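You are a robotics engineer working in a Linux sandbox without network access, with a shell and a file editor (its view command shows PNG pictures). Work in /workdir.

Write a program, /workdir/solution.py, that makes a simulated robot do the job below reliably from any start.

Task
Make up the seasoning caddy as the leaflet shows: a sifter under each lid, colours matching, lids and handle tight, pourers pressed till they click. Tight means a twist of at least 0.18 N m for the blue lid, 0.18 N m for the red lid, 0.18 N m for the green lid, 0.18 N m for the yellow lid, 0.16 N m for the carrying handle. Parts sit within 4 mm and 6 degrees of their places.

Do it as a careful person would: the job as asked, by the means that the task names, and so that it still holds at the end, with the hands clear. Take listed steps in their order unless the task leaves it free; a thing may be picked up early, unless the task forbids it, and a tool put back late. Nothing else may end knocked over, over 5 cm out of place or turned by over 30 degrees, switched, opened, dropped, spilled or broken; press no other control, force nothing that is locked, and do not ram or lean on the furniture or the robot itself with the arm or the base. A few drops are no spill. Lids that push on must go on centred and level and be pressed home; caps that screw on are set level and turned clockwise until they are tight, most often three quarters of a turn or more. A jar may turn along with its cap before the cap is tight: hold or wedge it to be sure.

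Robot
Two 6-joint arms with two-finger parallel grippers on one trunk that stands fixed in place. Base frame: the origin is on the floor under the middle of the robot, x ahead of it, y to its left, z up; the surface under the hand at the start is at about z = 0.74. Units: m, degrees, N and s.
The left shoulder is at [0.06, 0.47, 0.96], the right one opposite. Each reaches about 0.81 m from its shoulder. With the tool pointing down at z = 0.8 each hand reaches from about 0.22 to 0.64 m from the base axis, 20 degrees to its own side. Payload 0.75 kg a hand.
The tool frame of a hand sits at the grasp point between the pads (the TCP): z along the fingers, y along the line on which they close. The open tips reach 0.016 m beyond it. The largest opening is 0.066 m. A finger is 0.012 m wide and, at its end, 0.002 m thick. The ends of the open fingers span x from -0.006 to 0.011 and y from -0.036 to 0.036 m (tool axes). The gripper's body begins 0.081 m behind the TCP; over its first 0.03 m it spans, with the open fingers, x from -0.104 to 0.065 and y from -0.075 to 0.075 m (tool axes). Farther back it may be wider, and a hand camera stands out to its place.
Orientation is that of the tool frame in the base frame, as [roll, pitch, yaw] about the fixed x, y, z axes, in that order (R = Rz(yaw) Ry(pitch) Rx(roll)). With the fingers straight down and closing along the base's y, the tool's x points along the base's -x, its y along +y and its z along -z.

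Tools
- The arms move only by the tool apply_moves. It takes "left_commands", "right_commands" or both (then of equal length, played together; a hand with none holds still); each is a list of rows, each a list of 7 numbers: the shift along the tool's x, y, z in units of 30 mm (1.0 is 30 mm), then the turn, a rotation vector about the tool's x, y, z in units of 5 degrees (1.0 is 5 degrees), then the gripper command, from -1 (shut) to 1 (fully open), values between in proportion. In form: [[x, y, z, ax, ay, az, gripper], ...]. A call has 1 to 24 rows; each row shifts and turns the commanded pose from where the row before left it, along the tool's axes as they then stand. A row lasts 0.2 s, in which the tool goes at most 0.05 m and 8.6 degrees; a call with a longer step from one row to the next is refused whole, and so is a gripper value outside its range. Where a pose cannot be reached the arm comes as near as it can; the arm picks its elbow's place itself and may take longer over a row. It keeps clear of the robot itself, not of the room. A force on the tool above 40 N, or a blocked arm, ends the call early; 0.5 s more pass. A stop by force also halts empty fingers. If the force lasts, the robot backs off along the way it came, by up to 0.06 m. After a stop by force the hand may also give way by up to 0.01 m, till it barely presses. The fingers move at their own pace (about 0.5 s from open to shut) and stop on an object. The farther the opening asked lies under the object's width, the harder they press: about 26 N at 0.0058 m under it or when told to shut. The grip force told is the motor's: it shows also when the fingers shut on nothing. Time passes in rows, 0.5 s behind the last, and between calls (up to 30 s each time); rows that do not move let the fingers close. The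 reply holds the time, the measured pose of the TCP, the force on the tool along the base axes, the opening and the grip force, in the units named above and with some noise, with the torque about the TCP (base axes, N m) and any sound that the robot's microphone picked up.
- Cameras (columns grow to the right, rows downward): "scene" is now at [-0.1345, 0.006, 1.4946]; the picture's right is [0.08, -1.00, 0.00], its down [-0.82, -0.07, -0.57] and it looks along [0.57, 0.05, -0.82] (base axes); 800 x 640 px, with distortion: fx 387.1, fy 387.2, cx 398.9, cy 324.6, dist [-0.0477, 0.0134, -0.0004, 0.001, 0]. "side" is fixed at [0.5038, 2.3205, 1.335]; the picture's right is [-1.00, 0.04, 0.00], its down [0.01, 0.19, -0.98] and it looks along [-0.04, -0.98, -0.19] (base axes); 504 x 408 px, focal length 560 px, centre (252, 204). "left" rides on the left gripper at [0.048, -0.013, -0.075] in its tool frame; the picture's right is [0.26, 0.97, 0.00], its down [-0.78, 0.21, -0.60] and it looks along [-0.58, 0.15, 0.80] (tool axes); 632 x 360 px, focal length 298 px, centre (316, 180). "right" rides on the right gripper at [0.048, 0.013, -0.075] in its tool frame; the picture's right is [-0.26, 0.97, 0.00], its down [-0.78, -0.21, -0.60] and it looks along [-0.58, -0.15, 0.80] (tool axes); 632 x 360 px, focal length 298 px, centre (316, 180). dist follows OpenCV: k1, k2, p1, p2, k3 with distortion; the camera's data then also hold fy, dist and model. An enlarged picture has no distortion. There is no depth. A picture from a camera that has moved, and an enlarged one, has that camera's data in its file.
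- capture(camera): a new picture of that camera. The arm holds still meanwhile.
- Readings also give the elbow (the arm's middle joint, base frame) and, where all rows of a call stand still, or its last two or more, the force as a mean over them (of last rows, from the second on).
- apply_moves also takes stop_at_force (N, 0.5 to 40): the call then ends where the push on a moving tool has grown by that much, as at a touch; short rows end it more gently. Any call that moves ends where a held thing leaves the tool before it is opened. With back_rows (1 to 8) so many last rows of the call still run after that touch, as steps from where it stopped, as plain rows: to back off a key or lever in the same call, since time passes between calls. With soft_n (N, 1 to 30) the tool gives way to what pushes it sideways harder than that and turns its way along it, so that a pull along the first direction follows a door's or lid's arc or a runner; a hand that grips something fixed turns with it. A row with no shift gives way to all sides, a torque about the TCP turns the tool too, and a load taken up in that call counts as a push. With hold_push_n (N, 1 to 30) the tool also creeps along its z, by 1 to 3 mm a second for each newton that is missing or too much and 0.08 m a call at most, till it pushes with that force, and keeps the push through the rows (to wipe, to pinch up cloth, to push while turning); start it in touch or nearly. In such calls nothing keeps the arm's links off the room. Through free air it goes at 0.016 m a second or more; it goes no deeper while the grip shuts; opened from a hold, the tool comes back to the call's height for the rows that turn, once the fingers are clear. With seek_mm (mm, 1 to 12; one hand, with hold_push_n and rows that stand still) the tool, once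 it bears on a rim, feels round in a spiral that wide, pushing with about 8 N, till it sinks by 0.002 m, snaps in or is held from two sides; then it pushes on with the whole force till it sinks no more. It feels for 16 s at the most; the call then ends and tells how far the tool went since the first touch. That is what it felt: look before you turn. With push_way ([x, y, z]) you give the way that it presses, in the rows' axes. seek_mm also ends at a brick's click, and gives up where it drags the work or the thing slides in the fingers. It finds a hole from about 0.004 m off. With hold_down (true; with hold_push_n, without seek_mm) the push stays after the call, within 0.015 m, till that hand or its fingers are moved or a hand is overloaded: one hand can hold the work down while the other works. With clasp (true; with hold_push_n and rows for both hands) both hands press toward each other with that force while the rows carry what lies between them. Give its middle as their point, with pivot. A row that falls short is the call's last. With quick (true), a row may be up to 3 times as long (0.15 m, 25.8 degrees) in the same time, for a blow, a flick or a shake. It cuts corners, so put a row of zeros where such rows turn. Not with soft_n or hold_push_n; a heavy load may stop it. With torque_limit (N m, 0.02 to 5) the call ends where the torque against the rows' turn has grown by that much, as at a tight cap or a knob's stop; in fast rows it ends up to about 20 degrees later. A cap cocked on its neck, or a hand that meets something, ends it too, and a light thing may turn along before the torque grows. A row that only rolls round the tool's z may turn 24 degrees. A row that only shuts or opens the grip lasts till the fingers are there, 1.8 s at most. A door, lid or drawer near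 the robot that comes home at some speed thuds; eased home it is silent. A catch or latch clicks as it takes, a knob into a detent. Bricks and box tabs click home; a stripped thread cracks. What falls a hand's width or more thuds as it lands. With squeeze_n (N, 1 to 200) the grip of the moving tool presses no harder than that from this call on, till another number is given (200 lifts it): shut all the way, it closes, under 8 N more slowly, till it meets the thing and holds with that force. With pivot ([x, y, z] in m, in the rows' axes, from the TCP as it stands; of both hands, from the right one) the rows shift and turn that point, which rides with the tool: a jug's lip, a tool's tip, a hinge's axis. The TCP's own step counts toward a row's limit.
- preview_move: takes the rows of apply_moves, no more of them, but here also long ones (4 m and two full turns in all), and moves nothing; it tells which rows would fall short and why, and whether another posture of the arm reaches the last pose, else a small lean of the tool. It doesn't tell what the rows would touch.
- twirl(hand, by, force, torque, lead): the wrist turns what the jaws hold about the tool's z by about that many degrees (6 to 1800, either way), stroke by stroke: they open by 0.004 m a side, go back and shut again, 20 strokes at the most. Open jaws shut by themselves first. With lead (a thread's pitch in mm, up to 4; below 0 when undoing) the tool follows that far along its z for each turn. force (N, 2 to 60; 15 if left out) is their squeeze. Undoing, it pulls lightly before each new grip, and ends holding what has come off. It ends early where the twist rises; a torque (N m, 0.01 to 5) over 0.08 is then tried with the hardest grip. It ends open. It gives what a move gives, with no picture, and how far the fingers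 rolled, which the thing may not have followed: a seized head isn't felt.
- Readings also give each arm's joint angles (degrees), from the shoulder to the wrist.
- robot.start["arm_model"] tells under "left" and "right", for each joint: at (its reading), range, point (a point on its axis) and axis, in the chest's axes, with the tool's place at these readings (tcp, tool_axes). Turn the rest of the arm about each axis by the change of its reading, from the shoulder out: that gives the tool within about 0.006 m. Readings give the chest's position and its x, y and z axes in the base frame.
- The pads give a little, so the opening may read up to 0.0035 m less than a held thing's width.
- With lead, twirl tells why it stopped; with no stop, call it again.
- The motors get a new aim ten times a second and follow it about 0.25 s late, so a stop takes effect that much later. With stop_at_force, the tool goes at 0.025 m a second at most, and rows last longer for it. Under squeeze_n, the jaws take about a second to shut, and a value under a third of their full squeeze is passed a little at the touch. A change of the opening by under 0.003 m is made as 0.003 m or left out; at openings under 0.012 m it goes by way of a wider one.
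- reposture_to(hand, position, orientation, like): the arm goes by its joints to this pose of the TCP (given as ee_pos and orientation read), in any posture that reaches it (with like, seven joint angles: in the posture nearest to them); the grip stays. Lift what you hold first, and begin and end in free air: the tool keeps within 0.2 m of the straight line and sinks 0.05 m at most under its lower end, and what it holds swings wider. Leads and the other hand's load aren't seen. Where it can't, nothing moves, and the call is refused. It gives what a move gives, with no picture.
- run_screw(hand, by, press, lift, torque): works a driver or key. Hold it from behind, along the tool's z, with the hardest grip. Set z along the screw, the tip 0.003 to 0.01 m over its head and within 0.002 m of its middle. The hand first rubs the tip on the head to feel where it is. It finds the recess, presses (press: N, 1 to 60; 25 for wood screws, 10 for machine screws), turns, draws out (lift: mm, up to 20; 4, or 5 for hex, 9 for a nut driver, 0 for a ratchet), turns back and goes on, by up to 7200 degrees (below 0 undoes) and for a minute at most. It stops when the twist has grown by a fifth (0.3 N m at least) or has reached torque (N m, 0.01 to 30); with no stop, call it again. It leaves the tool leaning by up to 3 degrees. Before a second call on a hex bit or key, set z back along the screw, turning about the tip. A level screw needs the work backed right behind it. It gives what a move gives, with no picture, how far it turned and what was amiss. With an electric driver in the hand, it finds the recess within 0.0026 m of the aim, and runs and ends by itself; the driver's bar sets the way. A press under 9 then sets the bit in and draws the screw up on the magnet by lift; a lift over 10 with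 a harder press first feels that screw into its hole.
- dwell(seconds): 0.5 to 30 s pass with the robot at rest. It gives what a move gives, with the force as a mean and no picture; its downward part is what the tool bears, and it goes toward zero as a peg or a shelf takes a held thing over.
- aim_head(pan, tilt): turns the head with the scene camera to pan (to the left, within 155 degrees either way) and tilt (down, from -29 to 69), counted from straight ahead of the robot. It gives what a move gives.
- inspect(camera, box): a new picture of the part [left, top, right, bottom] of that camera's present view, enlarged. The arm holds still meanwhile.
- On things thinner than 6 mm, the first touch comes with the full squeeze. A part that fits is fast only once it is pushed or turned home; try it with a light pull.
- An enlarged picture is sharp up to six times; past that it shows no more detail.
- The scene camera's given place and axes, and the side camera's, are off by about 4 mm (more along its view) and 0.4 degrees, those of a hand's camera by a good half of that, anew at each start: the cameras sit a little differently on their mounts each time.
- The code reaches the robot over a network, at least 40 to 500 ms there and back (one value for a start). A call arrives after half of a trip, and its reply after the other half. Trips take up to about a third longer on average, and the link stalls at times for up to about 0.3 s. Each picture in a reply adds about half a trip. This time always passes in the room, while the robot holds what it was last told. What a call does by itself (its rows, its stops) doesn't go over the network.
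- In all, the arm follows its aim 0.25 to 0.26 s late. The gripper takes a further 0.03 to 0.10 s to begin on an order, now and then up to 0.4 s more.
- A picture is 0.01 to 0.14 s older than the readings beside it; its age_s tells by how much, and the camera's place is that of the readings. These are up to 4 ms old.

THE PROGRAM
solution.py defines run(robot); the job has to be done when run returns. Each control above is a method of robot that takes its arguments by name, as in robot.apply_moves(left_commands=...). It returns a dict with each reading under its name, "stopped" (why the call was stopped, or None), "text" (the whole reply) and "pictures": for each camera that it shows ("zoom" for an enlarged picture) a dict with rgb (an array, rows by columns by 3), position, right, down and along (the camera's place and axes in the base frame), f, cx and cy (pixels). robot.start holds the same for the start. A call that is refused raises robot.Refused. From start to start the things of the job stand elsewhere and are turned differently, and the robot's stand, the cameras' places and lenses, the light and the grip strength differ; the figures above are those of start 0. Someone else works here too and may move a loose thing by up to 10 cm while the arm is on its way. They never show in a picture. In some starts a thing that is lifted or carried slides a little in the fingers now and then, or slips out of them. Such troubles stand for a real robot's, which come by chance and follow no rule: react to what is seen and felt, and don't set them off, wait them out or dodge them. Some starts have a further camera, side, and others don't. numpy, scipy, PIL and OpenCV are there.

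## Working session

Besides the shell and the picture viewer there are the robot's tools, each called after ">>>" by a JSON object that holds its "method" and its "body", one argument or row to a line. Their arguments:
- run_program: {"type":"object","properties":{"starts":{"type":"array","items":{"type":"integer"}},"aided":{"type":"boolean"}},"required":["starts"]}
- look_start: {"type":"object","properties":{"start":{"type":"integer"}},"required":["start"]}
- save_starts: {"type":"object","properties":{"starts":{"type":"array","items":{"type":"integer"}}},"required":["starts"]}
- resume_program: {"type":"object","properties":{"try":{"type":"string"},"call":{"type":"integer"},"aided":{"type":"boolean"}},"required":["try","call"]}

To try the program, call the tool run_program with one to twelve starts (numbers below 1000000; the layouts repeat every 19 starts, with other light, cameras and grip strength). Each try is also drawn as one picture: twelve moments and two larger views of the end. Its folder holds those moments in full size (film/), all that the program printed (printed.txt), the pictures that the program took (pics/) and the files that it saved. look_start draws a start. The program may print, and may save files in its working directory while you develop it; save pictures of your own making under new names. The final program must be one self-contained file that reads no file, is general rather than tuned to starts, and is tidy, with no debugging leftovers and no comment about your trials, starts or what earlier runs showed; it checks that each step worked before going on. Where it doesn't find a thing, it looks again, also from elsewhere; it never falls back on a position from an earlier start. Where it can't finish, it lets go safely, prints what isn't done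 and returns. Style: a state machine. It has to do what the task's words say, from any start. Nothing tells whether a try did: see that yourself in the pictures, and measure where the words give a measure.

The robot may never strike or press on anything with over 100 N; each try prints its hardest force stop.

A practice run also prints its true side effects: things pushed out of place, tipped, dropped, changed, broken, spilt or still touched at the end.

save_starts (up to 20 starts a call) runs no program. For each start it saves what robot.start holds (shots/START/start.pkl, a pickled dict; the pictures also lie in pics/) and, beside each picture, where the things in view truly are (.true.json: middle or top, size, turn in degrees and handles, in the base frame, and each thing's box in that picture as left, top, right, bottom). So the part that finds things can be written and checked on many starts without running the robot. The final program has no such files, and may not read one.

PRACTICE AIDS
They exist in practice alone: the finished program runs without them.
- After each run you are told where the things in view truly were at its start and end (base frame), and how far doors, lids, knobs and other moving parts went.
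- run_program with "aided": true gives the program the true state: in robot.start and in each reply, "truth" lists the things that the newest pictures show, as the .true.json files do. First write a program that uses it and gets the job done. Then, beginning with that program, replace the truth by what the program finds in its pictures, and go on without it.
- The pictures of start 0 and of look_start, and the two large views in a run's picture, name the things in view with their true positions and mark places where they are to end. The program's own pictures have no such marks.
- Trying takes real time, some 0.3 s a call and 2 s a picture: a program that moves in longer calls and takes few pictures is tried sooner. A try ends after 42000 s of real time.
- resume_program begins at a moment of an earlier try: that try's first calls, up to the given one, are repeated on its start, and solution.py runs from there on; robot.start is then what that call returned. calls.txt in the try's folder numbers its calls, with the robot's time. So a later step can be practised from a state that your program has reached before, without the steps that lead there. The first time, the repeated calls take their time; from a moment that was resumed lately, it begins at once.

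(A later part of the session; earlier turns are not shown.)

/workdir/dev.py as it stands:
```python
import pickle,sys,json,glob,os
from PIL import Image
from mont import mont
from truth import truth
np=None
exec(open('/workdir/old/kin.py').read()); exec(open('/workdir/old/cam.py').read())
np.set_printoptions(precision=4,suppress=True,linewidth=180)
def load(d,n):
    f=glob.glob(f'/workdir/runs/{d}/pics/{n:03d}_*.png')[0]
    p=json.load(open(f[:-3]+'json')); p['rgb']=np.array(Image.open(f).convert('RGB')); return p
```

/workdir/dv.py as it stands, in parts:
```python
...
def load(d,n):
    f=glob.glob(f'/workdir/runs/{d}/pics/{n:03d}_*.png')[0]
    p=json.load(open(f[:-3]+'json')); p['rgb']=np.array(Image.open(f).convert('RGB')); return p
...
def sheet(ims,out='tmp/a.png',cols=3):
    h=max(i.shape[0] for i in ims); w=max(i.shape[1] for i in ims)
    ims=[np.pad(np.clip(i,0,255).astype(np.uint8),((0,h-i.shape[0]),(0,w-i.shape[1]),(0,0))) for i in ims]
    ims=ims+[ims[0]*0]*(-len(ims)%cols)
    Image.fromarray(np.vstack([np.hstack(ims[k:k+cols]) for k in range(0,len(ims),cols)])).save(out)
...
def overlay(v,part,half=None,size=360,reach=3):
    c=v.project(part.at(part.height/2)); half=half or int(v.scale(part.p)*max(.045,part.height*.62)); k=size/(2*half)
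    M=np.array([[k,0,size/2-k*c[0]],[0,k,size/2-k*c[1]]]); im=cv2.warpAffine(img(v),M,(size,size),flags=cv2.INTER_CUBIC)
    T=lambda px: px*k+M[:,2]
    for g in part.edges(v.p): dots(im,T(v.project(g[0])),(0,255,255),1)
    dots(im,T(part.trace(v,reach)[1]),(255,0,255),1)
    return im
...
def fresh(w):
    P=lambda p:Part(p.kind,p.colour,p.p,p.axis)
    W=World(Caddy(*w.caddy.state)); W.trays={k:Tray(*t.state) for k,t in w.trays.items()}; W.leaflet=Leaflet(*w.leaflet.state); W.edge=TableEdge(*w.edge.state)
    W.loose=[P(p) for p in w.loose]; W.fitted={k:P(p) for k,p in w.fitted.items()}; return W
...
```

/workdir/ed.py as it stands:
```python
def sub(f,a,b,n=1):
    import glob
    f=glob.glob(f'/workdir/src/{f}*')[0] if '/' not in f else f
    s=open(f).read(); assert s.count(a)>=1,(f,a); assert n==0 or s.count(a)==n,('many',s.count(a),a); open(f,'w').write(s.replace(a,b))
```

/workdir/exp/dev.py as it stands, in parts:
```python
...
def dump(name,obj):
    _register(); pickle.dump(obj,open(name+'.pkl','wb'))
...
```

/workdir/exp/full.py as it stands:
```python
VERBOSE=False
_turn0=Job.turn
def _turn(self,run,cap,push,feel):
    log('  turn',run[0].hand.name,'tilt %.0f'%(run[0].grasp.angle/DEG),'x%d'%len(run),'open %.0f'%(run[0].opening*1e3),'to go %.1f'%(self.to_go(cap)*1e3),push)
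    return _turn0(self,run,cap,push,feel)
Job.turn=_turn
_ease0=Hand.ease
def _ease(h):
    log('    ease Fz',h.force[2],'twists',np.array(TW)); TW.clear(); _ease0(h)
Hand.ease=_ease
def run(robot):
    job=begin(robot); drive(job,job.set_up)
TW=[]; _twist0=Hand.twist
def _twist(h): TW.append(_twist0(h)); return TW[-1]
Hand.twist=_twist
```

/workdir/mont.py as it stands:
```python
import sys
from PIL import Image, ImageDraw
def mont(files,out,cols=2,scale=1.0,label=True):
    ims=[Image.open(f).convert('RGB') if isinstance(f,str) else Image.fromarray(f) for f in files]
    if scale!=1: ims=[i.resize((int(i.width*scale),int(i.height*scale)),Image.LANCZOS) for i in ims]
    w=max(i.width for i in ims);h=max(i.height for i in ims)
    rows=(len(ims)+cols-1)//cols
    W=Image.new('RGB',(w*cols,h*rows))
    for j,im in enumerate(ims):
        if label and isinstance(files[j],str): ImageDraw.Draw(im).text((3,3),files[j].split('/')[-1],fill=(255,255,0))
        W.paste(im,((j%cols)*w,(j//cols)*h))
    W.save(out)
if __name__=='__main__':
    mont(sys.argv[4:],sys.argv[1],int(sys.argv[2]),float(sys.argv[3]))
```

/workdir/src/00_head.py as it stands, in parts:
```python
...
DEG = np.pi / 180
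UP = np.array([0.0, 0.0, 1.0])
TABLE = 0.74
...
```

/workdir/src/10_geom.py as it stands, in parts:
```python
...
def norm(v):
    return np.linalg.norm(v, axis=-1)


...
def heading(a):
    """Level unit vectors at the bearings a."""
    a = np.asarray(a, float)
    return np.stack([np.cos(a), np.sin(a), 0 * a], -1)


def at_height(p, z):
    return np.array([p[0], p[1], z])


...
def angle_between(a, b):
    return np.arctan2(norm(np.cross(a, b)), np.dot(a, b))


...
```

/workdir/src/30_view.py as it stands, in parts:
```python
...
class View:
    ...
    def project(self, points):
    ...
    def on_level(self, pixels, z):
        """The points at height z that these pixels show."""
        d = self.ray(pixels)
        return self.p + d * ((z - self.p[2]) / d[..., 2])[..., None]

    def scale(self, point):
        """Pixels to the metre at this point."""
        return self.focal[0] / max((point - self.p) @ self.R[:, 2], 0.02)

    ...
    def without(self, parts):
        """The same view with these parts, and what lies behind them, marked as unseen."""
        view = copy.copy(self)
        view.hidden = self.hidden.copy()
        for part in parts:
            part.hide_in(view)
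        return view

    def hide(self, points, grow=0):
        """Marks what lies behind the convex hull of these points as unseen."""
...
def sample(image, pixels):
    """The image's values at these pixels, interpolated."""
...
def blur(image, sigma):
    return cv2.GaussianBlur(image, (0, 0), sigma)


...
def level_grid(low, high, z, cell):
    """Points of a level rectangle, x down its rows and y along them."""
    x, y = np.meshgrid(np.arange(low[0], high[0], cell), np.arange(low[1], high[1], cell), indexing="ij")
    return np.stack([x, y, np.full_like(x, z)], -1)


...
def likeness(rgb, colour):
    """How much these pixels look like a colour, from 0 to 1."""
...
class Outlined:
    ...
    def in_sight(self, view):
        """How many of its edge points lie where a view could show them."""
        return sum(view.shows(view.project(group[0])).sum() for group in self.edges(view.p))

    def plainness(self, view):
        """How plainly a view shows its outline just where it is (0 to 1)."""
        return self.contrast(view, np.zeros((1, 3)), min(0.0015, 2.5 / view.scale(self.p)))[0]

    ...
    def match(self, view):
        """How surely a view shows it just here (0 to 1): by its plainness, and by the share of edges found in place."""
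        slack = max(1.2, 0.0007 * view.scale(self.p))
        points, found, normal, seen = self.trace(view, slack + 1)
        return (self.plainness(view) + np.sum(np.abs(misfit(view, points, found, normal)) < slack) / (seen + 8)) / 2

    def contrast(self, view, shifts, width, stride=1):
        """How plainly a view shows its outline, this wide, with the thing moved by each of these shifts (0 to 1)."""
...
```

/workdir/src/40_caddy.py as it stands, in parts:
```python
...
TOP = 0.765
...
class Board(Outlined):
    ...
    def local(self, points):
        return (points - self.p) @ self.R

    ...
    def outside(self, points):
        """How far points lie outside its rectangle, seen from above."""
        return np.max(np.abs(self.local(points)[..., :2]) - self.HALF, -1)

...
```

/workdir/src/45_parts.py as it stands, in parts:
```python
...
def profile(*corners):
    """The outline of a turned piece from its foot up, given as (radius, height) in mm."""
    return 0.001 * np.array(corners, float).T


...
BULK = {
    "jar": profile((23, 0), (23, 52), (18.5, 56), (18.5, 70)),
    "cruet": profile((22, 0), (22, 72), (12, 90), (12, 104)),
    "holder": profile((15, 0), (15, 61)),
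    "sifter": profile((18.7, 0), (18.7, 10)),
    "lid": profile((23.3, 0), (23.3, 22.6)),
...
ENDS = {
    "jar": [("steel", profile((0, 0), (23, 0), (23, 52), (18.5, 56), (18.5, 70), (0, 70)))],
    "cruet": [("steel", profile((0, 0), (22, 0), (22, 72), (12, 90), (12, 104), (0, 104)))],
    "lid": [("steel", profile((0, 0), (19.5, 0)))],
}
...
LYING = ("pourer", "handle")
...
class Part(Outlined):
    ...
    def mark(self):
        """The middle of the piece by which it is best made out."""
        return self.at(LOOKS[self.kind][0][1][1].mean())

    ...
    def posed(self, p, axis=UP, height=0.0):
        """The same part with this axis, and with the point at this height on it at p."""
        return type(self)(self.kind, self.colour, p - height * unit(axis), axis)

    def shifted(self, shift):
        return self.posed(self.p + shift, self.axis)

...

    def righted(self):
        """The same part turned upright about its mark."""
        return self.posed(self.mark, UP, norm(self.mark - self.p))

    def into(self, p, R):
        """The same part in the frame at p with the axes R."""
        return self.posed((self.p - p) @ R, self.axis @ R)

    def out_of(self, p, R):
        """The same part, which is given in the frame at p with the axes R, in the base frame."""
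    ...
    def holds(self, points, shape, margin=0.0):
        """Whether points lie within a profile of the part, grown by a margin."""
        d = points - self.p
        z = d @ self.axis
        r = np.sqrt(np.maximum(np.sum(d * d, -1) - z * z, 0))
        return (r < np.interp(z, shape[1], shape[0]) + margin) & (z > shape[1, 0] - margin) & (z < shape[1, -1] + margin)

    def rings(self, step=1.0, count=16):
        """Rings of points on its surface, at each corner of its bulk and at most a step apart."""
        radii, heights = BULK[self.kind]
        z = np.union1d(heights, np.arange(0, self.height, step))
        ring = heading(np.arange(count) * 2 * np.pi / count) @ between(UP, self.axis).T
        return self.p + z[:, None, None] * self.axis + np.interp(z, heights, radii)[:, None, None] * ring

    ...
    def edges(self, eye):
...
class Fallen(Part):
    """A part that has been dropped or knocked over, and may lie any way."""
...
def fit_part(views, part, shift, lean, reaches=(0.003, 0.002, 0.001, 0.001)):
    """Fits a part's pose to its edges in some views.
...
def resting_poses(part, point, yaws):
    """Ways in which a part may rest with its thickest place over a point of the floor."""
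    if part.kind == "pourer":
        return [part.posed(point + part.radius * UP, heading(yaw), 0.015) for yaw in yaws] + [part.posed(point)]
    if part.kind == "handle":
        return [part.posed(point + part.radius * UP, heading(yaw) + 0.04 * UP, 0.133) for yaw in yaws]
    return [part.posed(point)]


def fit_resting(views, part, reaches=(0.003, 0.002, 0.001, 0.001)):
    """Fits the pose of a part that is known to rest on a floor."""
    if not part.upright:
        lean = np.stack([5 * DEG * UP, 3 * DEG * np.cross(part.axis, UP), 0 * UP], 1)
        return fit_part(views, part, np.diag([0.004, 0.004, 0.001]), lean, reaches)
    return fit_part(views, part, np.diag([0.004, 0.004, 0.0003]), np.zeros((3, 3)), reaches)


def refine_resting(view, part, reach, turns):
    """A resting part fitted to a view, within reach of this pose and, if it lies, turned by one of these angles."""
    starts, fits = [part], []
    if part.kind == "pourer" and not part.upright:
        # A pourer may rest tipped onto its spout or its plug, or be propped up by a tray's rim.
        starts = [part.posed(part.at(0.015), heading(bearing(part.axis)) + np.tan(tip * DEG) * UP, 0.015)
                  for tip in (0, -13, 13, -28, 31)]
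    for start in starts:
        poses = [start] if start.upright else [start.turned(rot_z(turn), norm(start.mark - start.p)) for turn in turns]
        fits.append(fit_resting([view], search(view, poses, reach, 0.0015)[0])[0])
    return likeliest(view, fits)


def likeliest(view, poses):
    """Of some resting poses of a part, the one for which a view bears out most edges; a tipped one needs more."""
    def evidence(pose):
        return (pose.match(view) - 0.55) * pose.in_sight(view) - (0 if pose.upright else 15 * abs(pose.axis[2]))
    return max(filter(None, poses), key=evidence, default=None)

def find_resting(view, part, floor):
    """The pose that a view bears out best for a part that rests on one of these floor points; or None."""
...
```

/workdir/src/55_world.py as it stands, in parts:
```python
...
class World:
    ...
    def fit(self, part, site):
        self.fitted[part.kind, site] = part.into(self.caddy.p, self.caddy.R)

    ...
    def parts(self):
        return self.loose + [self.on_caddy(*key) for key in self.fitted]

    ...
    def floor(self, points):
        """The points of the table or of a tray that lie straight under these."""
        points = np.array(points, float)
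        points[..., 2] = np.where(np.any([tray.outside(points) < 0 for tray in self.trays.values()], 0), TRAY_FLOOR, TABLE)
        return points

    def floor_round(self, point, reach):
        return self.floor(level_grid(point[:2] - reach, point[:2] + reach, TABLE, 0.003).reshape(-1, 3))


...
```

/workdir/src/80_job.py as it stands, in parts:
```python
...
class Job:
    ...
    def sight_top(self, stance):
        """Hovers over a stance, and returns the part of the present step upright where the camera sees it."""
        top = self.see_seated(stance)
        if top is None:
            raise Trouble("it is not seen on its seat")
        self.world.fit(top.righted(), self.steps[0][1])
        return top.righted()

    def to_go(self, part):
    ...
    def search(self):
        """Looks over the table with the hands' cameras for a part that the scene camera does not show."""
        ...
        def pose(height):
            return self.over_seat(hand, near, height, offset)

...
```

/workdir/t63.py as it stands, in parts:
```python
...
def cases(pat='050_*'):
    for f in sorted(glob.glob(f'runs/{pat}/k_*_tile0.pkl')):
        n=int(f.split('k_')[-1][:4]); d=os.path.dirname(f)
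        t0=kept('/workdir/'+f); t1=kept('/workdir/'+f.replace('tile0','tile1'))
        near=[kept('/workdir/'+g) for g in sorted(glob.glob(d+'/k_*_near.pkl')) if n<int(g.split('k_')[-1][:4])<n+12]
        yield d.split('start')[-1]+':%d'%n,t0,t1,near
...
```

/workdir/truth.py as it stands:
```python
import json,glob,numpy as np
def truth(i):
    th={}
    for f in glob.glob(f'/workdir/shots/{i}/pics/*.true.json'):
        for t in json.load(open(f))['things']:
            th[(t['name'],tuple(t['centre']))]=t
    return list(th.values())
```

View /workdir/tmp/a.png

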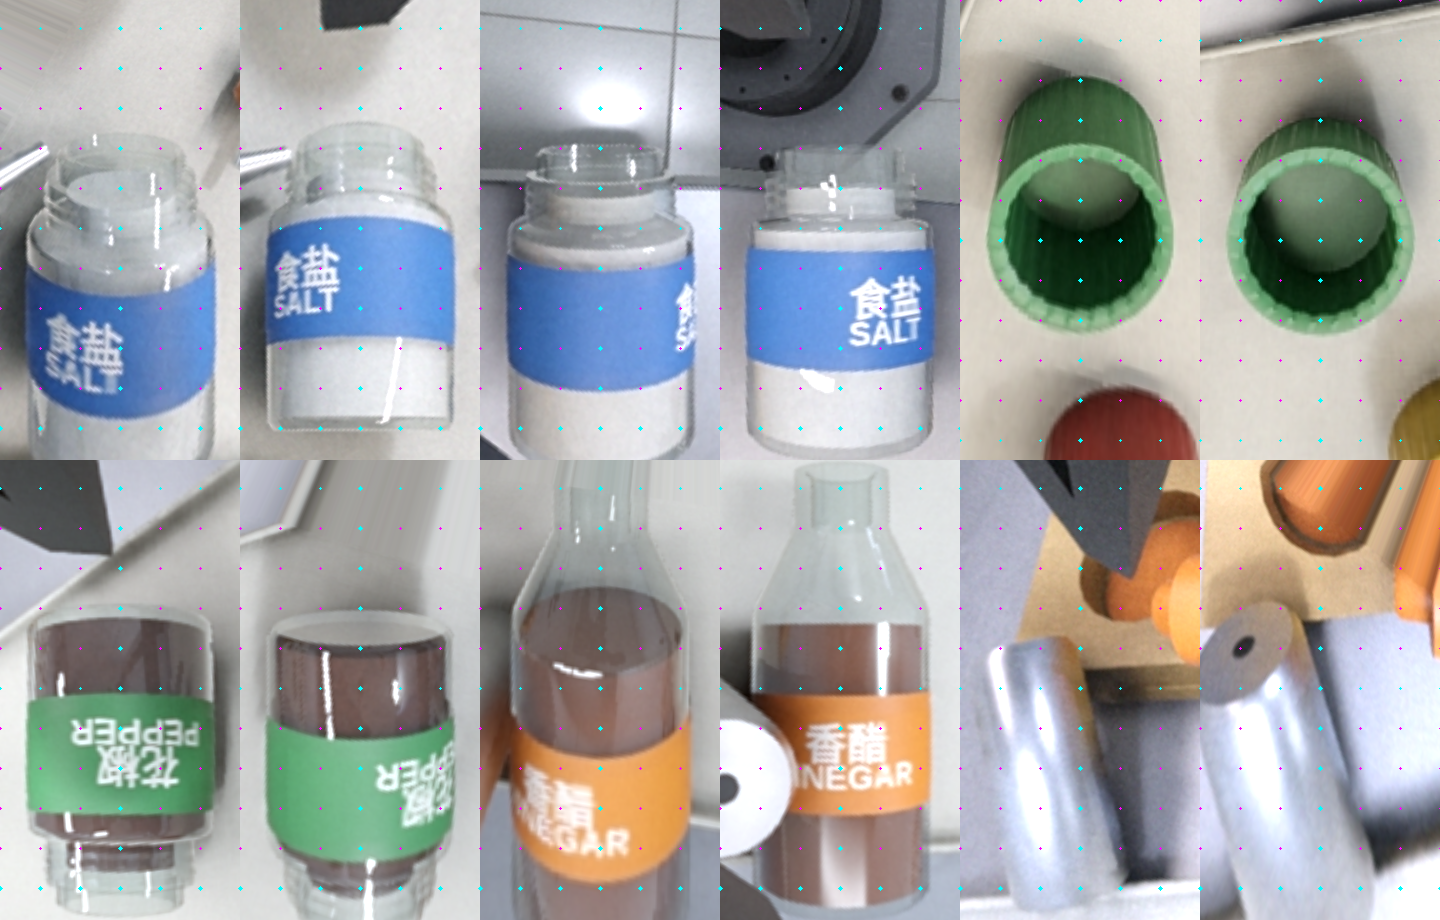

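```bash
cd /workdir && cat > tmp/e.py <<'EOF'
from ed import sub
sub('45','''profile((0, 0), (23, 0), (23, 52), (18.5, 56), (18.5, 70), (0, 70)))],''','''profile((0, 0), (23, 0), (23, 52), (18.5, 56), (18.5, 66), (0, 66)))],''')
sub('45','''profile((0, 0), (22, 0), (22, 72), (12, 90), (12, 104), (0, 104)))],''','''profile((0, 0), (22, 0), (22, 72), (10, 88), (10, 104), (0, 104)))],''')
sub('45','''profile((0, 0), (19.5, 0)))],''','''profile((0, 0), (19.3, 0)))],''')
sub('45','''    def into(self, p, R):''','''    def laid(self, point, axis):
        """The same part with this axis, at rest on a floor with its mark over a point of it."""
        part = self.posed(point, axis, norm(self.mark - self.p))
        return part.shifted((point[2] - part.rings()[..., 2].min()) * UP)

    def into(self, p, R):''')
sub('45','''    if part.kind == "pourer":
        return [part.posed(point + part.radius''','''    if part.fallen:
        tilted = [np.cos(tilt) * UP + np.sin(tilt) * heading(yaw) for tilt in np.array([0, 22, 45, 68, 112, 135, 158, 180]) * DEG
                  for yaw in np.linspace(0, 2 * np.pi, 1 + int(16 * np.sin(tilt)), endpoint=False)]
        return [part.laid(point, axis) for axis in [*heading(yaws), *tilted]]
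    if part.kind == "pourer":
        return [part.posed(point + part.radius''')
sub('45','''    """Fits the pose of a part that is known to rest on a floor."""
''','''    """Fits the pose of a part that is known to rest on a floor."""
    if part.fallen:
        return fit_part(views, part, 0.005 * np.eye(3), 8 * DEG * np.eye(3), (0.004, *reaches))
''')
EOF
PYTHONPATH=. python3 tmp/e.py
cat > t65.py <<'EOF'
from t63 import *
def floor_of(w,c,reach):
    f=w.floor_round(c,reach); f[w.caddy.outside(f)<0,2]=TOP; return f
def tell(f,v,t,off=0):
    if f is None: return 'None'
    return 'd%2.0f t%3.0f m%.2f p%.2f n%d'%(norm(f.middle-t['centre']-off)*1e3,np.arccos(f.axis[2])/DEG,f.match(v),f.plainness(v),f.in_sight(v))
if __name__=='__main__':
  ims=[]
  for name,t0,t1,near in cases():
    if not t0['truth']: continue
    t=t0['truth'][0]; c=np.array(t['centre']); w=fresh(t0['world']); p=t0['part']
    if not(t['tilt']>5 or (w.caddy.outside(c)<0 and len(sys.argv)>1)): continue
    v=max((t0['view'],t1['view']),key=lambda v:-np.abs(v.project(c)-v.size/2).max()).without(w.parts())
    F=Fallen(p.kind,p.colour); t_=time.time(); f=find_resting(v,F,floor_of(w,c,.1)); dt=time.time()-t_
    line='%s %s %d | %s %.0fs'%(name,p,t['tilt'],tell(f,v,t),dt); row=[overlay(v,f or F.posed(c),size=160)]
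    for k in near:
        g=find_resting(k['view'],F,floor_of(w,c,.024)); line+=' | '+tell(g,k['view'],t)+(' a%.0f'%(angle_between(f.axis,g.axis)/DEG) if f and g else ''); row.append(overlay(k['view'],g or F.posed(c),size=160))
    print(line,flush=True); row+=[row[0]*0]*(3-len(row)); ims.append(np.hstack(row[:3]))
  sheet(ims,cols=3)
EOF
python3 t65.py
```

```text
2:101 blue jar 90 | d 7 t 89 m0.76 p0.69 n148 2s | d 7 t 88 m0.82 p0.82 n127 a1 | d 5 t 91 m0.76 p0.78 n169 a2
2:151 green jar 120 | d 7 t118 m0.76 p0.79 n161 2s | d13 t103 m0.53 p0.60 n139 a19 | d 7 t115 m0.61 p0.64 n159 a4
2:259 sifter 12 | d 4 t 11 m0.94 p0.98 n92 2s | d12 t109 m0.72 p0.89 n49 a106 | d 5 t 29 m0.94 p0.98 n84 a19
3:94 blue jar 90 | d15 t 89 m0.83 p0.82 n145 2s | d13 t 89 m0.82 p0.83 n139 a0 | d13 t 88 m0.79 p0.78 n156 a1
3:394 green lid 180 | d14 t  2 m0.85 p0.78 n113 2s | d15 t  2 m0.87 p0.84 n113 a1 | d15 t  2 m0.86 p0.80 n109 a3
3:450 black cruet 91 | d40 t 42 m0.64 p0.71 n59 2s | d41 t 90 m0.59 p0.56 n155 a113
3:477 orange cruet 91 | d37 t 90 m0.70 p0.67 n153 2s | d48 t 44 m0.39 p0.56 n49 a100
5:142 green jar 90 | d 6 t 92 m0.78 p0.83 n165 2s | d 7 t 90 m0.79 p0.77 n158 a3 | d 7 t 90 m0.75 p0.78 n167 a2
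5:357 green lid 158 | d21 t 93 m0.60 p0.60 n111 2s | d12 t 15 m0.63 p0.69 n103 a103
5:385 yellow lid 90 | d 7 t 90 m0.78 p0.74 n47 2s | d 6 t 89 m0.86 p0.82 n117 a179
5:444 orange cruet 97 | d 8 t 96 m0.67 p0.60 n103 2s | d31 t 82 m0.73 p0.72 n154 a179 | d10 t 92 m0.63 p0.69 n152 a5
55:88 blue jar 95 | d 7 t 93 m0.84 p0.83 n151 2s | d 2 t 85 m0.76 p0.76 n155 a178 | d 6 t 92 m0.80 p0.81 n156 a1
55:345 red lid 74 | d 6 t 73 m0.78 p0.74 n113 2s | d 5 t 73 m0.78 p0.74 n117 a0 | d 5 t 75 m0.87 p0.93 n64 a2
55:403 yellow lid 90 | d46 t 17 m0.79 p0.74 n113 2s | d31 t 43 m0.40 p0.42 n104 a38 | d26 t 73 m0.32 p0.32 n115 a85Traceback (most recent call last):
  File "/workdir/t65.py", line 17, in <module>
    g=find_resting(k['view'],F,floor_of(w,c,.024)); line+=' | '+tell(g,k['view'],t)+(' a%.0f'%(angle_between(f.axis,g.axis)/DEG) if f and g else ''); row.append(overlay(k['view'],g or F.posed(c),size=160))
  File "/workdir/src/45_parts.py", line 254, in find_resting
    points, inward = pose.edges(view.p)[0][:2]
                     ~~~~~~~~~~~~~~~~~~^^^
IndexError: list index out of range
```

```bash
cd /workdir && cat > t66.py <<'EOF'
from t63 import *
# reference poses from all views together
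out=[]; ims=[]
for name,t0,t1,near in cases():
    if not t0['truth']: continue
    t=t0['truth'][0]; c=np.array(t['centre']); w=fresh(t0['world']); p=t0['part']
    if name in('55:403','3:477'): t=[x for x in t0['truth']][-1] if name=='3:477' else [x for x in t0['truth'] if 'yellow' in x['name']][0]; c=np.array(t['centre'])
    if not(t['tilt']>5 or w.caddy.outside(c)<0): continue
    v=max((t0['view'],t1['view']),key=lambda v:-np.abs(v.project(c)-v.size/2).max()).without(w.parts())
    vs=[v]+[k['view'] for k in near]; F=Fallen(p.kind,p.colour); best=[]
    sh=level_grid((-.018,-.018),(.0181,.0181),0,.002).reshape(-1,3)
    for yaw in np.arange(0,360,12 if 3<t['tilt']<177 else 360)*DEG:
        q=F.posed(c,np.cos(t['tilt']*DEG)*UP+np.sin(t['tilt']*DEG)*heading(yaw),p.height/2)
        s=sum(q.contrast(u,sh,.002,2) for u in vs); best.append((s.max(),q.shifted(sh[s.argmax()])))
    best.sort(key=lambda b:-b[0]); fits=[]
    for s,q in best[:4]:
        f=fit_part(vs,q,.003*np.eye(3),3*DEG*np.eye(3),(.003,.002,.001,.001))[0]; fits.append((sum(f.match(u) for u in vs)/len(vs),f))
    m,f=max(fits,key=lambda a:a[0]); out.append((name,w,vs,f))
    row=[overlay(u,f,size=160,reach=0.1) for u in vs]; row+=[row[0]*0]*(3-len(row)); im=np.ascontiguousarray(np.hstack(row[:3])); cv2.putText(im,name,(3,12),0,.45,(255,255,0),1); ims.append(im)
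for o in out:
    for u in o[2]: u.rgb=np.uint8(np.clip(u.rgb,0,255)); u.raw=None; u.hidden=u.hidden>0
pickle.dump([(n,w,vs,(f.kind,f.colour,f.p,f.axis)) for n,w,vs,f in out],open('tmp/fallen.pkl','wb'))
sheet(ims,cols=3)
EOF
python3 t66.py; ls -la tmp/fallen.pkl
```

```text
-rw-r--r-- 1 agent agent 76785499 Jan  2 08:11 tmp/fallen.pkl
```

View /workdir/tmp/a.png

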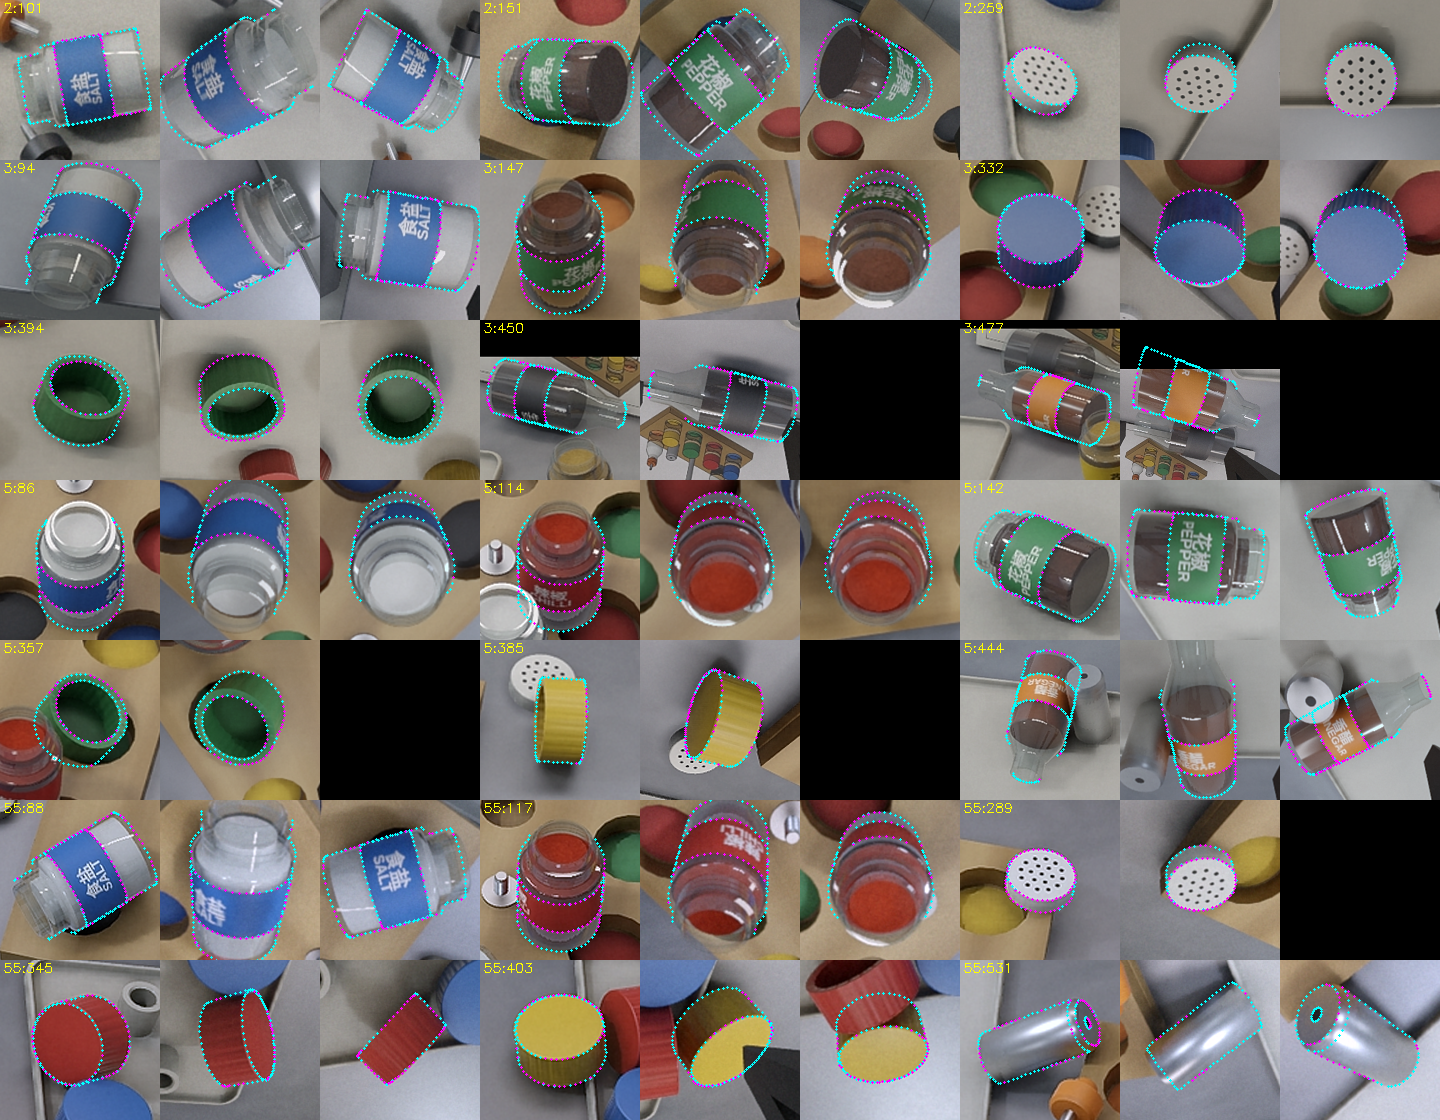

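```bash
cd /workdir && cat > tmp/e.py <<'EOF'
from ed import sub
sub('45','''                shown = ~np.any(self.holds(rays, shape) | self.holds(rays, BULK[self.kind]) & (run > 0), 1)
''','''                whole = BULK[self.kind] if self.kind in LYING else shape
                shown = ~np.any(self.holds(rays, shape) | self.holds(rays, whole) & (run > 0), 1)
''')
sub('45','''(18.5, 56), (18.5, 66), (0, 66)))],''','''(18.5, 56), (18.5, 65), (16, 70), (0, 70)))],''')
EOF
PYTHONPATH=. python3 tmp/e.py
cat > t67.py <<'EOF'
from dv import *
def refs():
    for n,w,vs,f in pickle.load(open('tmp/fallen.pkl','rb')):
        for u in vs: u.rgb=np.float32(u.rgb); u.hidden=np.float32(u.hidden)
        yield n,w,vs,Fallen(*f)
def flip(p): return p.posed(p.mark,-p.axis,norm(p.mark-p.p))
def ev(p,v): return (p.match(v)-.55)*p.in_sight(v)
if __name__=='__main__':
  for n,w,vs,f in refs():
    s='%7s %-12s %3.0f'%(n,f,np.arccos(f.axis[2])/DEG)
    for v in vs:
        a=fit_resting([v],f)[0]; b=fit_resting([v],flip(a))[0]
        s+=' | d%2.0f a%2.0f m%.2f/%.2f e%3.0f/%3.0f'%(norm(a.mark-f.mark)*1e3,angle_between(a.axis,f.axis)/DEG,a.match(v),b.match(v),ev(a,v),ev(b,v))
    print(s)
EOF
python3 t67.py
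```

```text
  2:101 blue jar      89 | d 1 a 2 m0.84/0.63 e 39/ 13 | d 2 a 0 m0.81/0.73 e 40/ 29 | d 0 a 1 m0.83/0.72 e 48/ 24
  2:151 green jar    119 | d 2 a 2 m0.82/0.65 e 42/ 16 | d 1 a 1 m0.75/0.65 e 31/ 16 | d10 a 1 m0.72/0.56 e 27/  1
  2:259 sifter        12 | d 0 a 1 m0.94/0.56 e 36/  0 | d 1 a 1 m0.91/0.53 e 33/ -1 | d 0 a 1 m0.92/0.88 e 33/ 15
   3:94 blue jar      89 | d 9 a 1 m0.84/0.70 e 46/ 25 | d 2 a 1 m0.83/0.67 e 44/ 21 | d 1 a 1 m0.82/0.70 e 42/ 25
  3:147 green jar      1 | d 6 a 0 m0.78/0.61 e 32/  8 | d 3 a 0 m0.79/0.64 e 33/ 13 | d 3 a 0 m0.77/0.54 e 23/ -1
  3:332 blue lid       1 | d 3 a 0 m0.84/0.61 e 33/  7 | d 0 a 0 m0.84/0.61 e 33/  6 | d 1 a 0 m0.80/0.53 e 27/ -2
  3:394 green lid    179 | d 1 a 2 m0.85/0.84 e 32/ 33 | d 1 a 1 m0.84/0.87 e 32/ 36 | d 0 a 1 m0.87/0.86 e 33/ 34
  3:450 black cruet   90 | d 3 a 6 m0.63/0.64 e 14/ 16 | d 0 a 0 m0.62/0.52 e 11/ -5
  3:477 orange cruet  90 | d 2 a 0 m0.66/0.62 e 19/ 13 | d 0 a 0 m0.67/0.59 e 16/  5
   5:86 blue jar       1 | d 6 a 1 m0.86/0.56 e 40/  1 | d 4 a 1 m0.82/0.54 e 33/ -1 | d 3 a 1 m0.85/0.64 e 30/ 10
  5:114 red jar        0 | d 5 a 1 m0.76/0.58 e 28/  4 | d 2 a 0 m0.81/0.65 e 26/ 10 | d 3 a 0 m0.79/0.61 e 24/  7
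  5:142 green jar     90 | d 1 a 2 m0.80/0.65 e 42/ 17 | d 1 a 1 m0.84/0.66 e 47/ 17 | d 2 a 1 m0.79/0.60 e 41/  8
  5:357 green lid    158 | d 0 a 0 m0.65/0.65 e 11/ 12 | d 1 a 0 m0.75/0.75 e 21/ 23
  5:385 yellow lid    89 | d 0 a 1 m0.77/0.77 e 10/ 10 | d 2 a 1 m0.86/0.65 e 36/ 12
  5:444 orange cruet  96 | d 6 a 0 m0.64/0.51 e 11/ -5 | d 0 a 1 m0.70/0.63 e 20/ 14 | d 0 a 0 m0.66/0.53 e 19/ -3
  55:88 blue jar      94 | d 2 a 2 m0.85/0.68 e 51/ 22 | d 3 a 1 m0.84/0.75 e 42/ 30 | d 2 a 2 m0.80/0.66 e 41/ 17
 55:117 red jar        0 | d 4 a 0 m0.82/0.60 e 36/  7 | d 2 a 0 m0.77/0.47 e 28/-11 | d 3 a 0 m0.84/0.68 e 28/ 13
 55:289 sifter         0 | d 1 a 1 m0.93/0.57 e 35/  1 | d 2 a 1 m0.95/0.53 e 37/ -1
 55:345 red lid       74 | d 2 a 2 m0.79/0.61 e 27/  7 | d 1 a 2 m0.78/0.62 e 27/  8 | d 0 a 1 m0.87/0.87 e 21/ 21
 55:403 yellow lid    17 | d 2 a 1 m0.80/0.58 e 29/  4 | d 1 a 0 m0.70/0.50 e 14/ -4 | d 2 a 1 m0.67/0.47 e 14/ -9
 55:531 holder        60 | d 3 a 1 m0.78/0.70 e 30/ 12 | d 2 a 0 m0.59/0.60 e  3/  4 | d 1 a 0 m0.82/0.81 e 30/ 17
```

```bash
cd /workdir && cat > tmp/e.py <<'EOF'
from ed import sub
sub('45','''    "lid": [("steel", profile((0, 0), (19.3, 0)))],''','''    "lid": [("steel", profile((0, 0), (19.3, 0))), ("steel", profile((0, 0), (22.8, 0)))],''')
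sub('45','''    def righted(self):
        """The same part turned upright about its mark."""
        return self.posed(self.mark, UP, norm(self.mark - self.p))

    def laid(self, point, axis):
        """The same part with this axis, at rest on a floor with its mark over a point of it."""
        part = self.posed(point, axis, norm(self.mark - self.p))
        return part.shifted((point[2] - part.rings()[..., 2].min()) * UP)
''','''    def pointing(self, axis):
        """The same part turned about its mark to have this axis."""
        return self.posed(self.mark, axis, norm(self.mark - self.p))

    def laid(self, point, axis):
        """The same part with this axis, at rest on a floor with its mark over a point of it."""
        part = self.pointing(axis)
        return part.shifted(point - at_height(part.mark, part.rings()[..., 2].min()))
''')
sub('80','''        self.world.fit(top.righted(), self.steps[0][1])
        return top.righted()
''','''        top = top.pointing(UP)
        self.world.fit(top, self.steps[0][1])
        return top
''')
sub('45','''        return (pose.match(view) - 0.55) * pose.in_sight(view) - (0 if pose.upright else 15 * abs(pose.axis[2]))
''','''        tipped = 0 if pose.upright or pose.fallen else abs(pose.axis[2])
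        return (pose.match(view) - 0.55) * pose.in_sight(view) - 15 * tipped
''')
sub('45','''    return likeliest(view, fits)


def likeliest''','''    if part.fallen:
        fits.append(fit_resting([view], fits[0].pointing(-fits[0].axis))[0])
    return likeliest(view, fits)


def likeliest''')
sub('45','''        points, inward = pose.edges(view.p)[0][:2]
        likely''','''        points, inward = (np.vstack(column) for column in list(zip(*pose.edges(view.p)[:1]))[:2])
        likely''') if 0 else None
EOF
PYTHONPATH=. python3 tmp/e.py; grep -n "righted" -r src exp/dev.py exp/full.py
cat > t68.py <<'EOF'
from t67 import *
def floor_of(w,c,reach):
    f=w.floor_round(c,reach); f[w.caddy.outside(f)<0,2]=TOP; return f[w.edge.local(f)[:,0]>-.01]
def tell(g,v,f):
    if g is None: return 'None'
    return 'd%2.0f a%3.0f m%.2f e%2.0f'%(norm(g.mark-f.mark)*1e3,angle_between(g.axis,f.axis)/DEG,g.match(v),ev(g,v))
if __name__=='__main__':
  for n,w,vs,f in list(refs())[int(sys.argv[1])::2]:
    s='%7s %-12s %3.0f'%(n,f,np.arccos(f.axis[2])/DEG); F=Fallen(f.kind,f.colour); v=vs[0]
    v.hide(w.leaflet.edges(v.p)[0][0],3); t=time.time()
    c=v.on_level(v.size/2,TABLE)
    try:
        g=find_resting(v,F,floor_of(w,c,.25)); s+=' | '+tell(g,v,f)+' %2.0fs'%(time.time()-t)
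        u=v.without([f]); g=find_resting(u,F,floor_of(w,c,.25)); s+=' false '+tell(g,u,f)[9:]
        for v in vs[1:]: s+=' | '+tell(find_resting(v,F,floor_of(w,f.mark,.024)),v,f)
    except Exception as e: s+=repr(e)
    print(s,flush=True)
EOF
python3 t68.py 0 > tmp/o0 & python3 t68.py 1 > tmp/o1; wait; cat tmp/o0 tmp/o1
```

```text
  2:101 blue jar      89 | d 4 a  3 m0.81 e42  3s false  | d 2 a  0 m0.81 e40 | d 0 a  1 m0.83 e48
  2:259 sifter        12 | d 3 a  1 m0.95 e36 10s false m0.76 e11 | d 2 a 75 m0.79 e22 | d 0 a  4 m0.93 e33
  3:147 green jar      1 | d 7 a  0 m0.79 e33  3s false m0.37 e-15 | d 3 a  1 m0.79 e32 | d 6 a 16 m0.69 e11
  3:394 green lid    179 | d 2 a  2 m0.80 e39  3s false  m0.25 e-13 | d 0 a  1 m0.81 e41 | d 1 a  1 m0.85 e46
  3:477 orange cruet  90 | d 1 a  1 m0.65 e18  4s false  m0.65 e 6 | d33 a 79 m0.57 e 1
  5:114 red jar        0 | d 6 a  1 m0.77 e29  4s false m0.46 e-3 | d 2 a  0 m0.81 e26 | d 8 a 30 m0.59 e 3
  5:357 green lid    158 | d17 a 90 m0.60 e 6  3s false  m0.55 e 1 | d 9 a154 m0.64 e 9
  5:444 orange cruet  96 | d37 a 57 m0.58 e 1  3s false  m0.56 e 1 | d 0 a  1 m0.71 e22 | d 5 a  5 m0.61 e10
 55:117 red jar        0 | d 2 a  0 m0.82 e37  3s false m0.43 e-5 | d 2 a  0 m0.77 e28 | d 3 a  0 m0.84 e28
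 55:345 red lid       74 | d 2 a  2 m0.78 e27  3s false  | d 1 a  2 m0.78 e27 | d 1 a  3 m0.85 e21
 55:531 holder        60 | d241 a119 m0.58 e 1  9s false  m0.58 e 1IndexError('list index out of range')
  2:151 green jar    119 | d 4 a  2 m0.78 e36  3s false  m0.38 e-10 | d19 a 78 m0.55 e-0 | d19 a 39 m0.57 e 1
   3:94 blue jar      89 | d 9 a  1 m0.84 e46  3s false  | d 2 a  1 m0.83 e44 | d 1 a  1 m0.82 e42
  3:332 blue lid       1 | d 3 a  0 m0.84 e33  3s false  m0.50 e-5 | d 0 a  0 m0.84 e33 | d 1 a  1 m0.80 e27
  3:450 black cruet   90 | d158 a113 m0.61 e 3  3s false  m0.61 e 3 | d32 a 99 m0.61 e 3
   5:86 blue jar       1 | d 4 a  1 m0.87 e41  3s false m0.41 e-6 | d 4 a  1 m0.82 e34 | d 3 a  1 m0.85 e30
  5:142 green jar     90 | d 3 a  2 m0.81 e44  4s false  | d 1 a  1 m0.84 e47 | d 2 a  1 m0.79 e41
  5:385 yellow lid    89 | d 4 a166 m0.80 e12  3s false m0.59 e 4 | d 2 a  1 m0.86 e36
  55:88 blue jar      94 | d 1 a  2 m0.86 e53  4s false m0.29 e-12 | d 3 a  1 m0.84 e42 | d 2 a  2 m0.80 e41
 55:289 sifter         0 | d 0 a  1 m0.93 e35  9s false m0.89 e31 | d 2 a  1 m0.95 e37
 55:403 yellow lid    17 | d 4 a  1 m0.80 e28  3s false  m0.55 e-0 | d 1 a  0 m0.70 e14 | d 2 a  1 m0.67 e14
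```

```bash
cd /workdir && cat > t69.py <<'EOF'
from t68 import *
def find_fallen(view, part, floor, N=20, W=.003, pw=.5, base=.25, sep=.008):
    centre = floor.mean(0); shifts = floor - centre
    poses = [p for p in resting_poses(part, centre, np.arange(0,360,15)*DEG) if p.edges(view.p)]
    scores = np.zeros((len(poses), len(shifts)))
    colour = blur(likeness(view.rgb, part.colour) * (1 - view.hidden), 0.002 * view.scale(centre))
    for k, pose in enumerate(poses):
        E=pose.edges(view.p); points, inward = E[0][:2]
        likely = sample(colour, view.project((points + 0.003 * inward)[::6] + shifts[:, None])).mean(1) > 0.2
        if likely.any(): scores[k, likely] = (pose.contrast(view, shifts[likely], W, 3)-base)*sum(len(g[0]) for g in E)**pw
    fits=[]
    while len(fits) < N and scores.max() > 0:
        k, j = np.unravel_index(scores.argmax(), scores.shape)
        fits.append(fit_resting([view],search(view,[poses[k].shifted(shifts[j])],.003,.0015)[0],RE)[0])
        similar = [pose.axis @ poses[k].axis > np.cos(25 * DEG) for pose in poses]
        scores[np.ix_(similar, norm(shifts - shifts[j]) < sep)] = 0
    if not fits: return None
    fits.sort(key=lambda f:-ev(f,view)); fits=fits[:3]
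    return likeliest(view, [fit_resting([view],f.pointing(s*f.axis))[0] for f in fits for s in (1,-1)])
K=eval(sys.argv[1]); RE=K.pop('RE',(.003,.002,.001))
bad=[]; T=time.time()
for n,w,vs,f in refs():
    F=Fallen(f.kind,f.colour); v=vs[0]; v.hide(w.leaflet.edges(v.p)[0][0],3)
    for k,v in enumerate(vs):
        g=find_fallen(v,F,floor_of(w,f.mark,.024 if k else .12),**K)
        if g is None or norm(g.mark-f.mark)>.012 or angle_between(g.axis,f.axis)>12*DEG: bad.append('%s/%d %s'%(n,k,tell(g,v,f)))
print(sys.argv[1],len(bad),'%.0fs'%(time.time()-T),bad)
EOF
(python3 t69.py "{}"; python3 t69.py "dict(W=.004,RE=(.005,.004,.003,.002,.001))") > tmp/o0 & (python3 t69.py "dict(pw=1)";  python3 t69.py "dict(N=40,sep=.012)") > tmp/o1; wait; cat tmp/o0 tmp/o1
```

```text
{} 9 155s ['2:151/1 d 5 a 38 m0.51 e-5', '2:259/2 d 1 a 18 m0.95 e34', '3:147/2 d 4 a 16 m0.69 e10', '3:450/0 d48 a120 m0.57 e 0', '5:357/0 d15 a179 m0.64 e11', '5:357/1 d 9 a146 m0.65 e11', '5:385/0 d 4 a166 m0.80 e12', '55:345/2 d 0 a179 m0.87 e21', '55:531/1 d18 a 74 m0.68 e 9']
dict(W=.004,RE=(.005,.004,.003,.002,.001)) 9 169s ['2:259/2 d 1 a 18 m0.95 e34', '3:450/0 d 6 a 20 m0.53 e-1', '5:86/2 d15 a  1 m0.76 e21', '5:114/1 d13 a161 m0.75 e12', '5:357/0 d12 a  1 m0.67 e19', '5:357/1 d 9 a154 m0.65 e10', '5:385/0 d 4 a166 m0.80 e12', '55:345/2 d 0 a179 m0.87 e21', '55:531/1 d18 a 76 m0.67 e 9']
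dict(pw=1) 10 157s ['2:151/1 d 5 a 38 m0.51 e-5', '2:259/2 d 1 a 18 m0.95 e34', '3:147/2 d 6 a 16 m0.69 e10', '3:450/0 d39 a163 m0.53 e-2', '5:357/0 d10 a179 m0.65 e11', '5:357/1 d 9 a146 m0.65 e11', '5:385/0 d 4 a166 m0.80 e12', '55:345/2 d 0 a179 m0.87 e21', '55:531/0 d15 a 50 m0.72 e13', '55:531/1 d18 a 74 m0.68 e 9']
dict(N=40,sep=.012) 9 200s ['2:151/1 d23 a 78 m0.54 e-0', '2:259/1 d 3 a 18 m0.83 e25', '2:259/2 d 1 a 18 m0.95 e34', '3:450/0 d39 a163 m0.53 e-2', '5:357/0 d14 a  1 m0.67 e19', '5:357/1 d 9 a146 m0.65 e11', '5:385/0 d 4 a166 m0.80 e12', '55:345/2 d 0 a179 m0.87 e21', '55:531/1 d22 a 60 m0.66 e 8']
```

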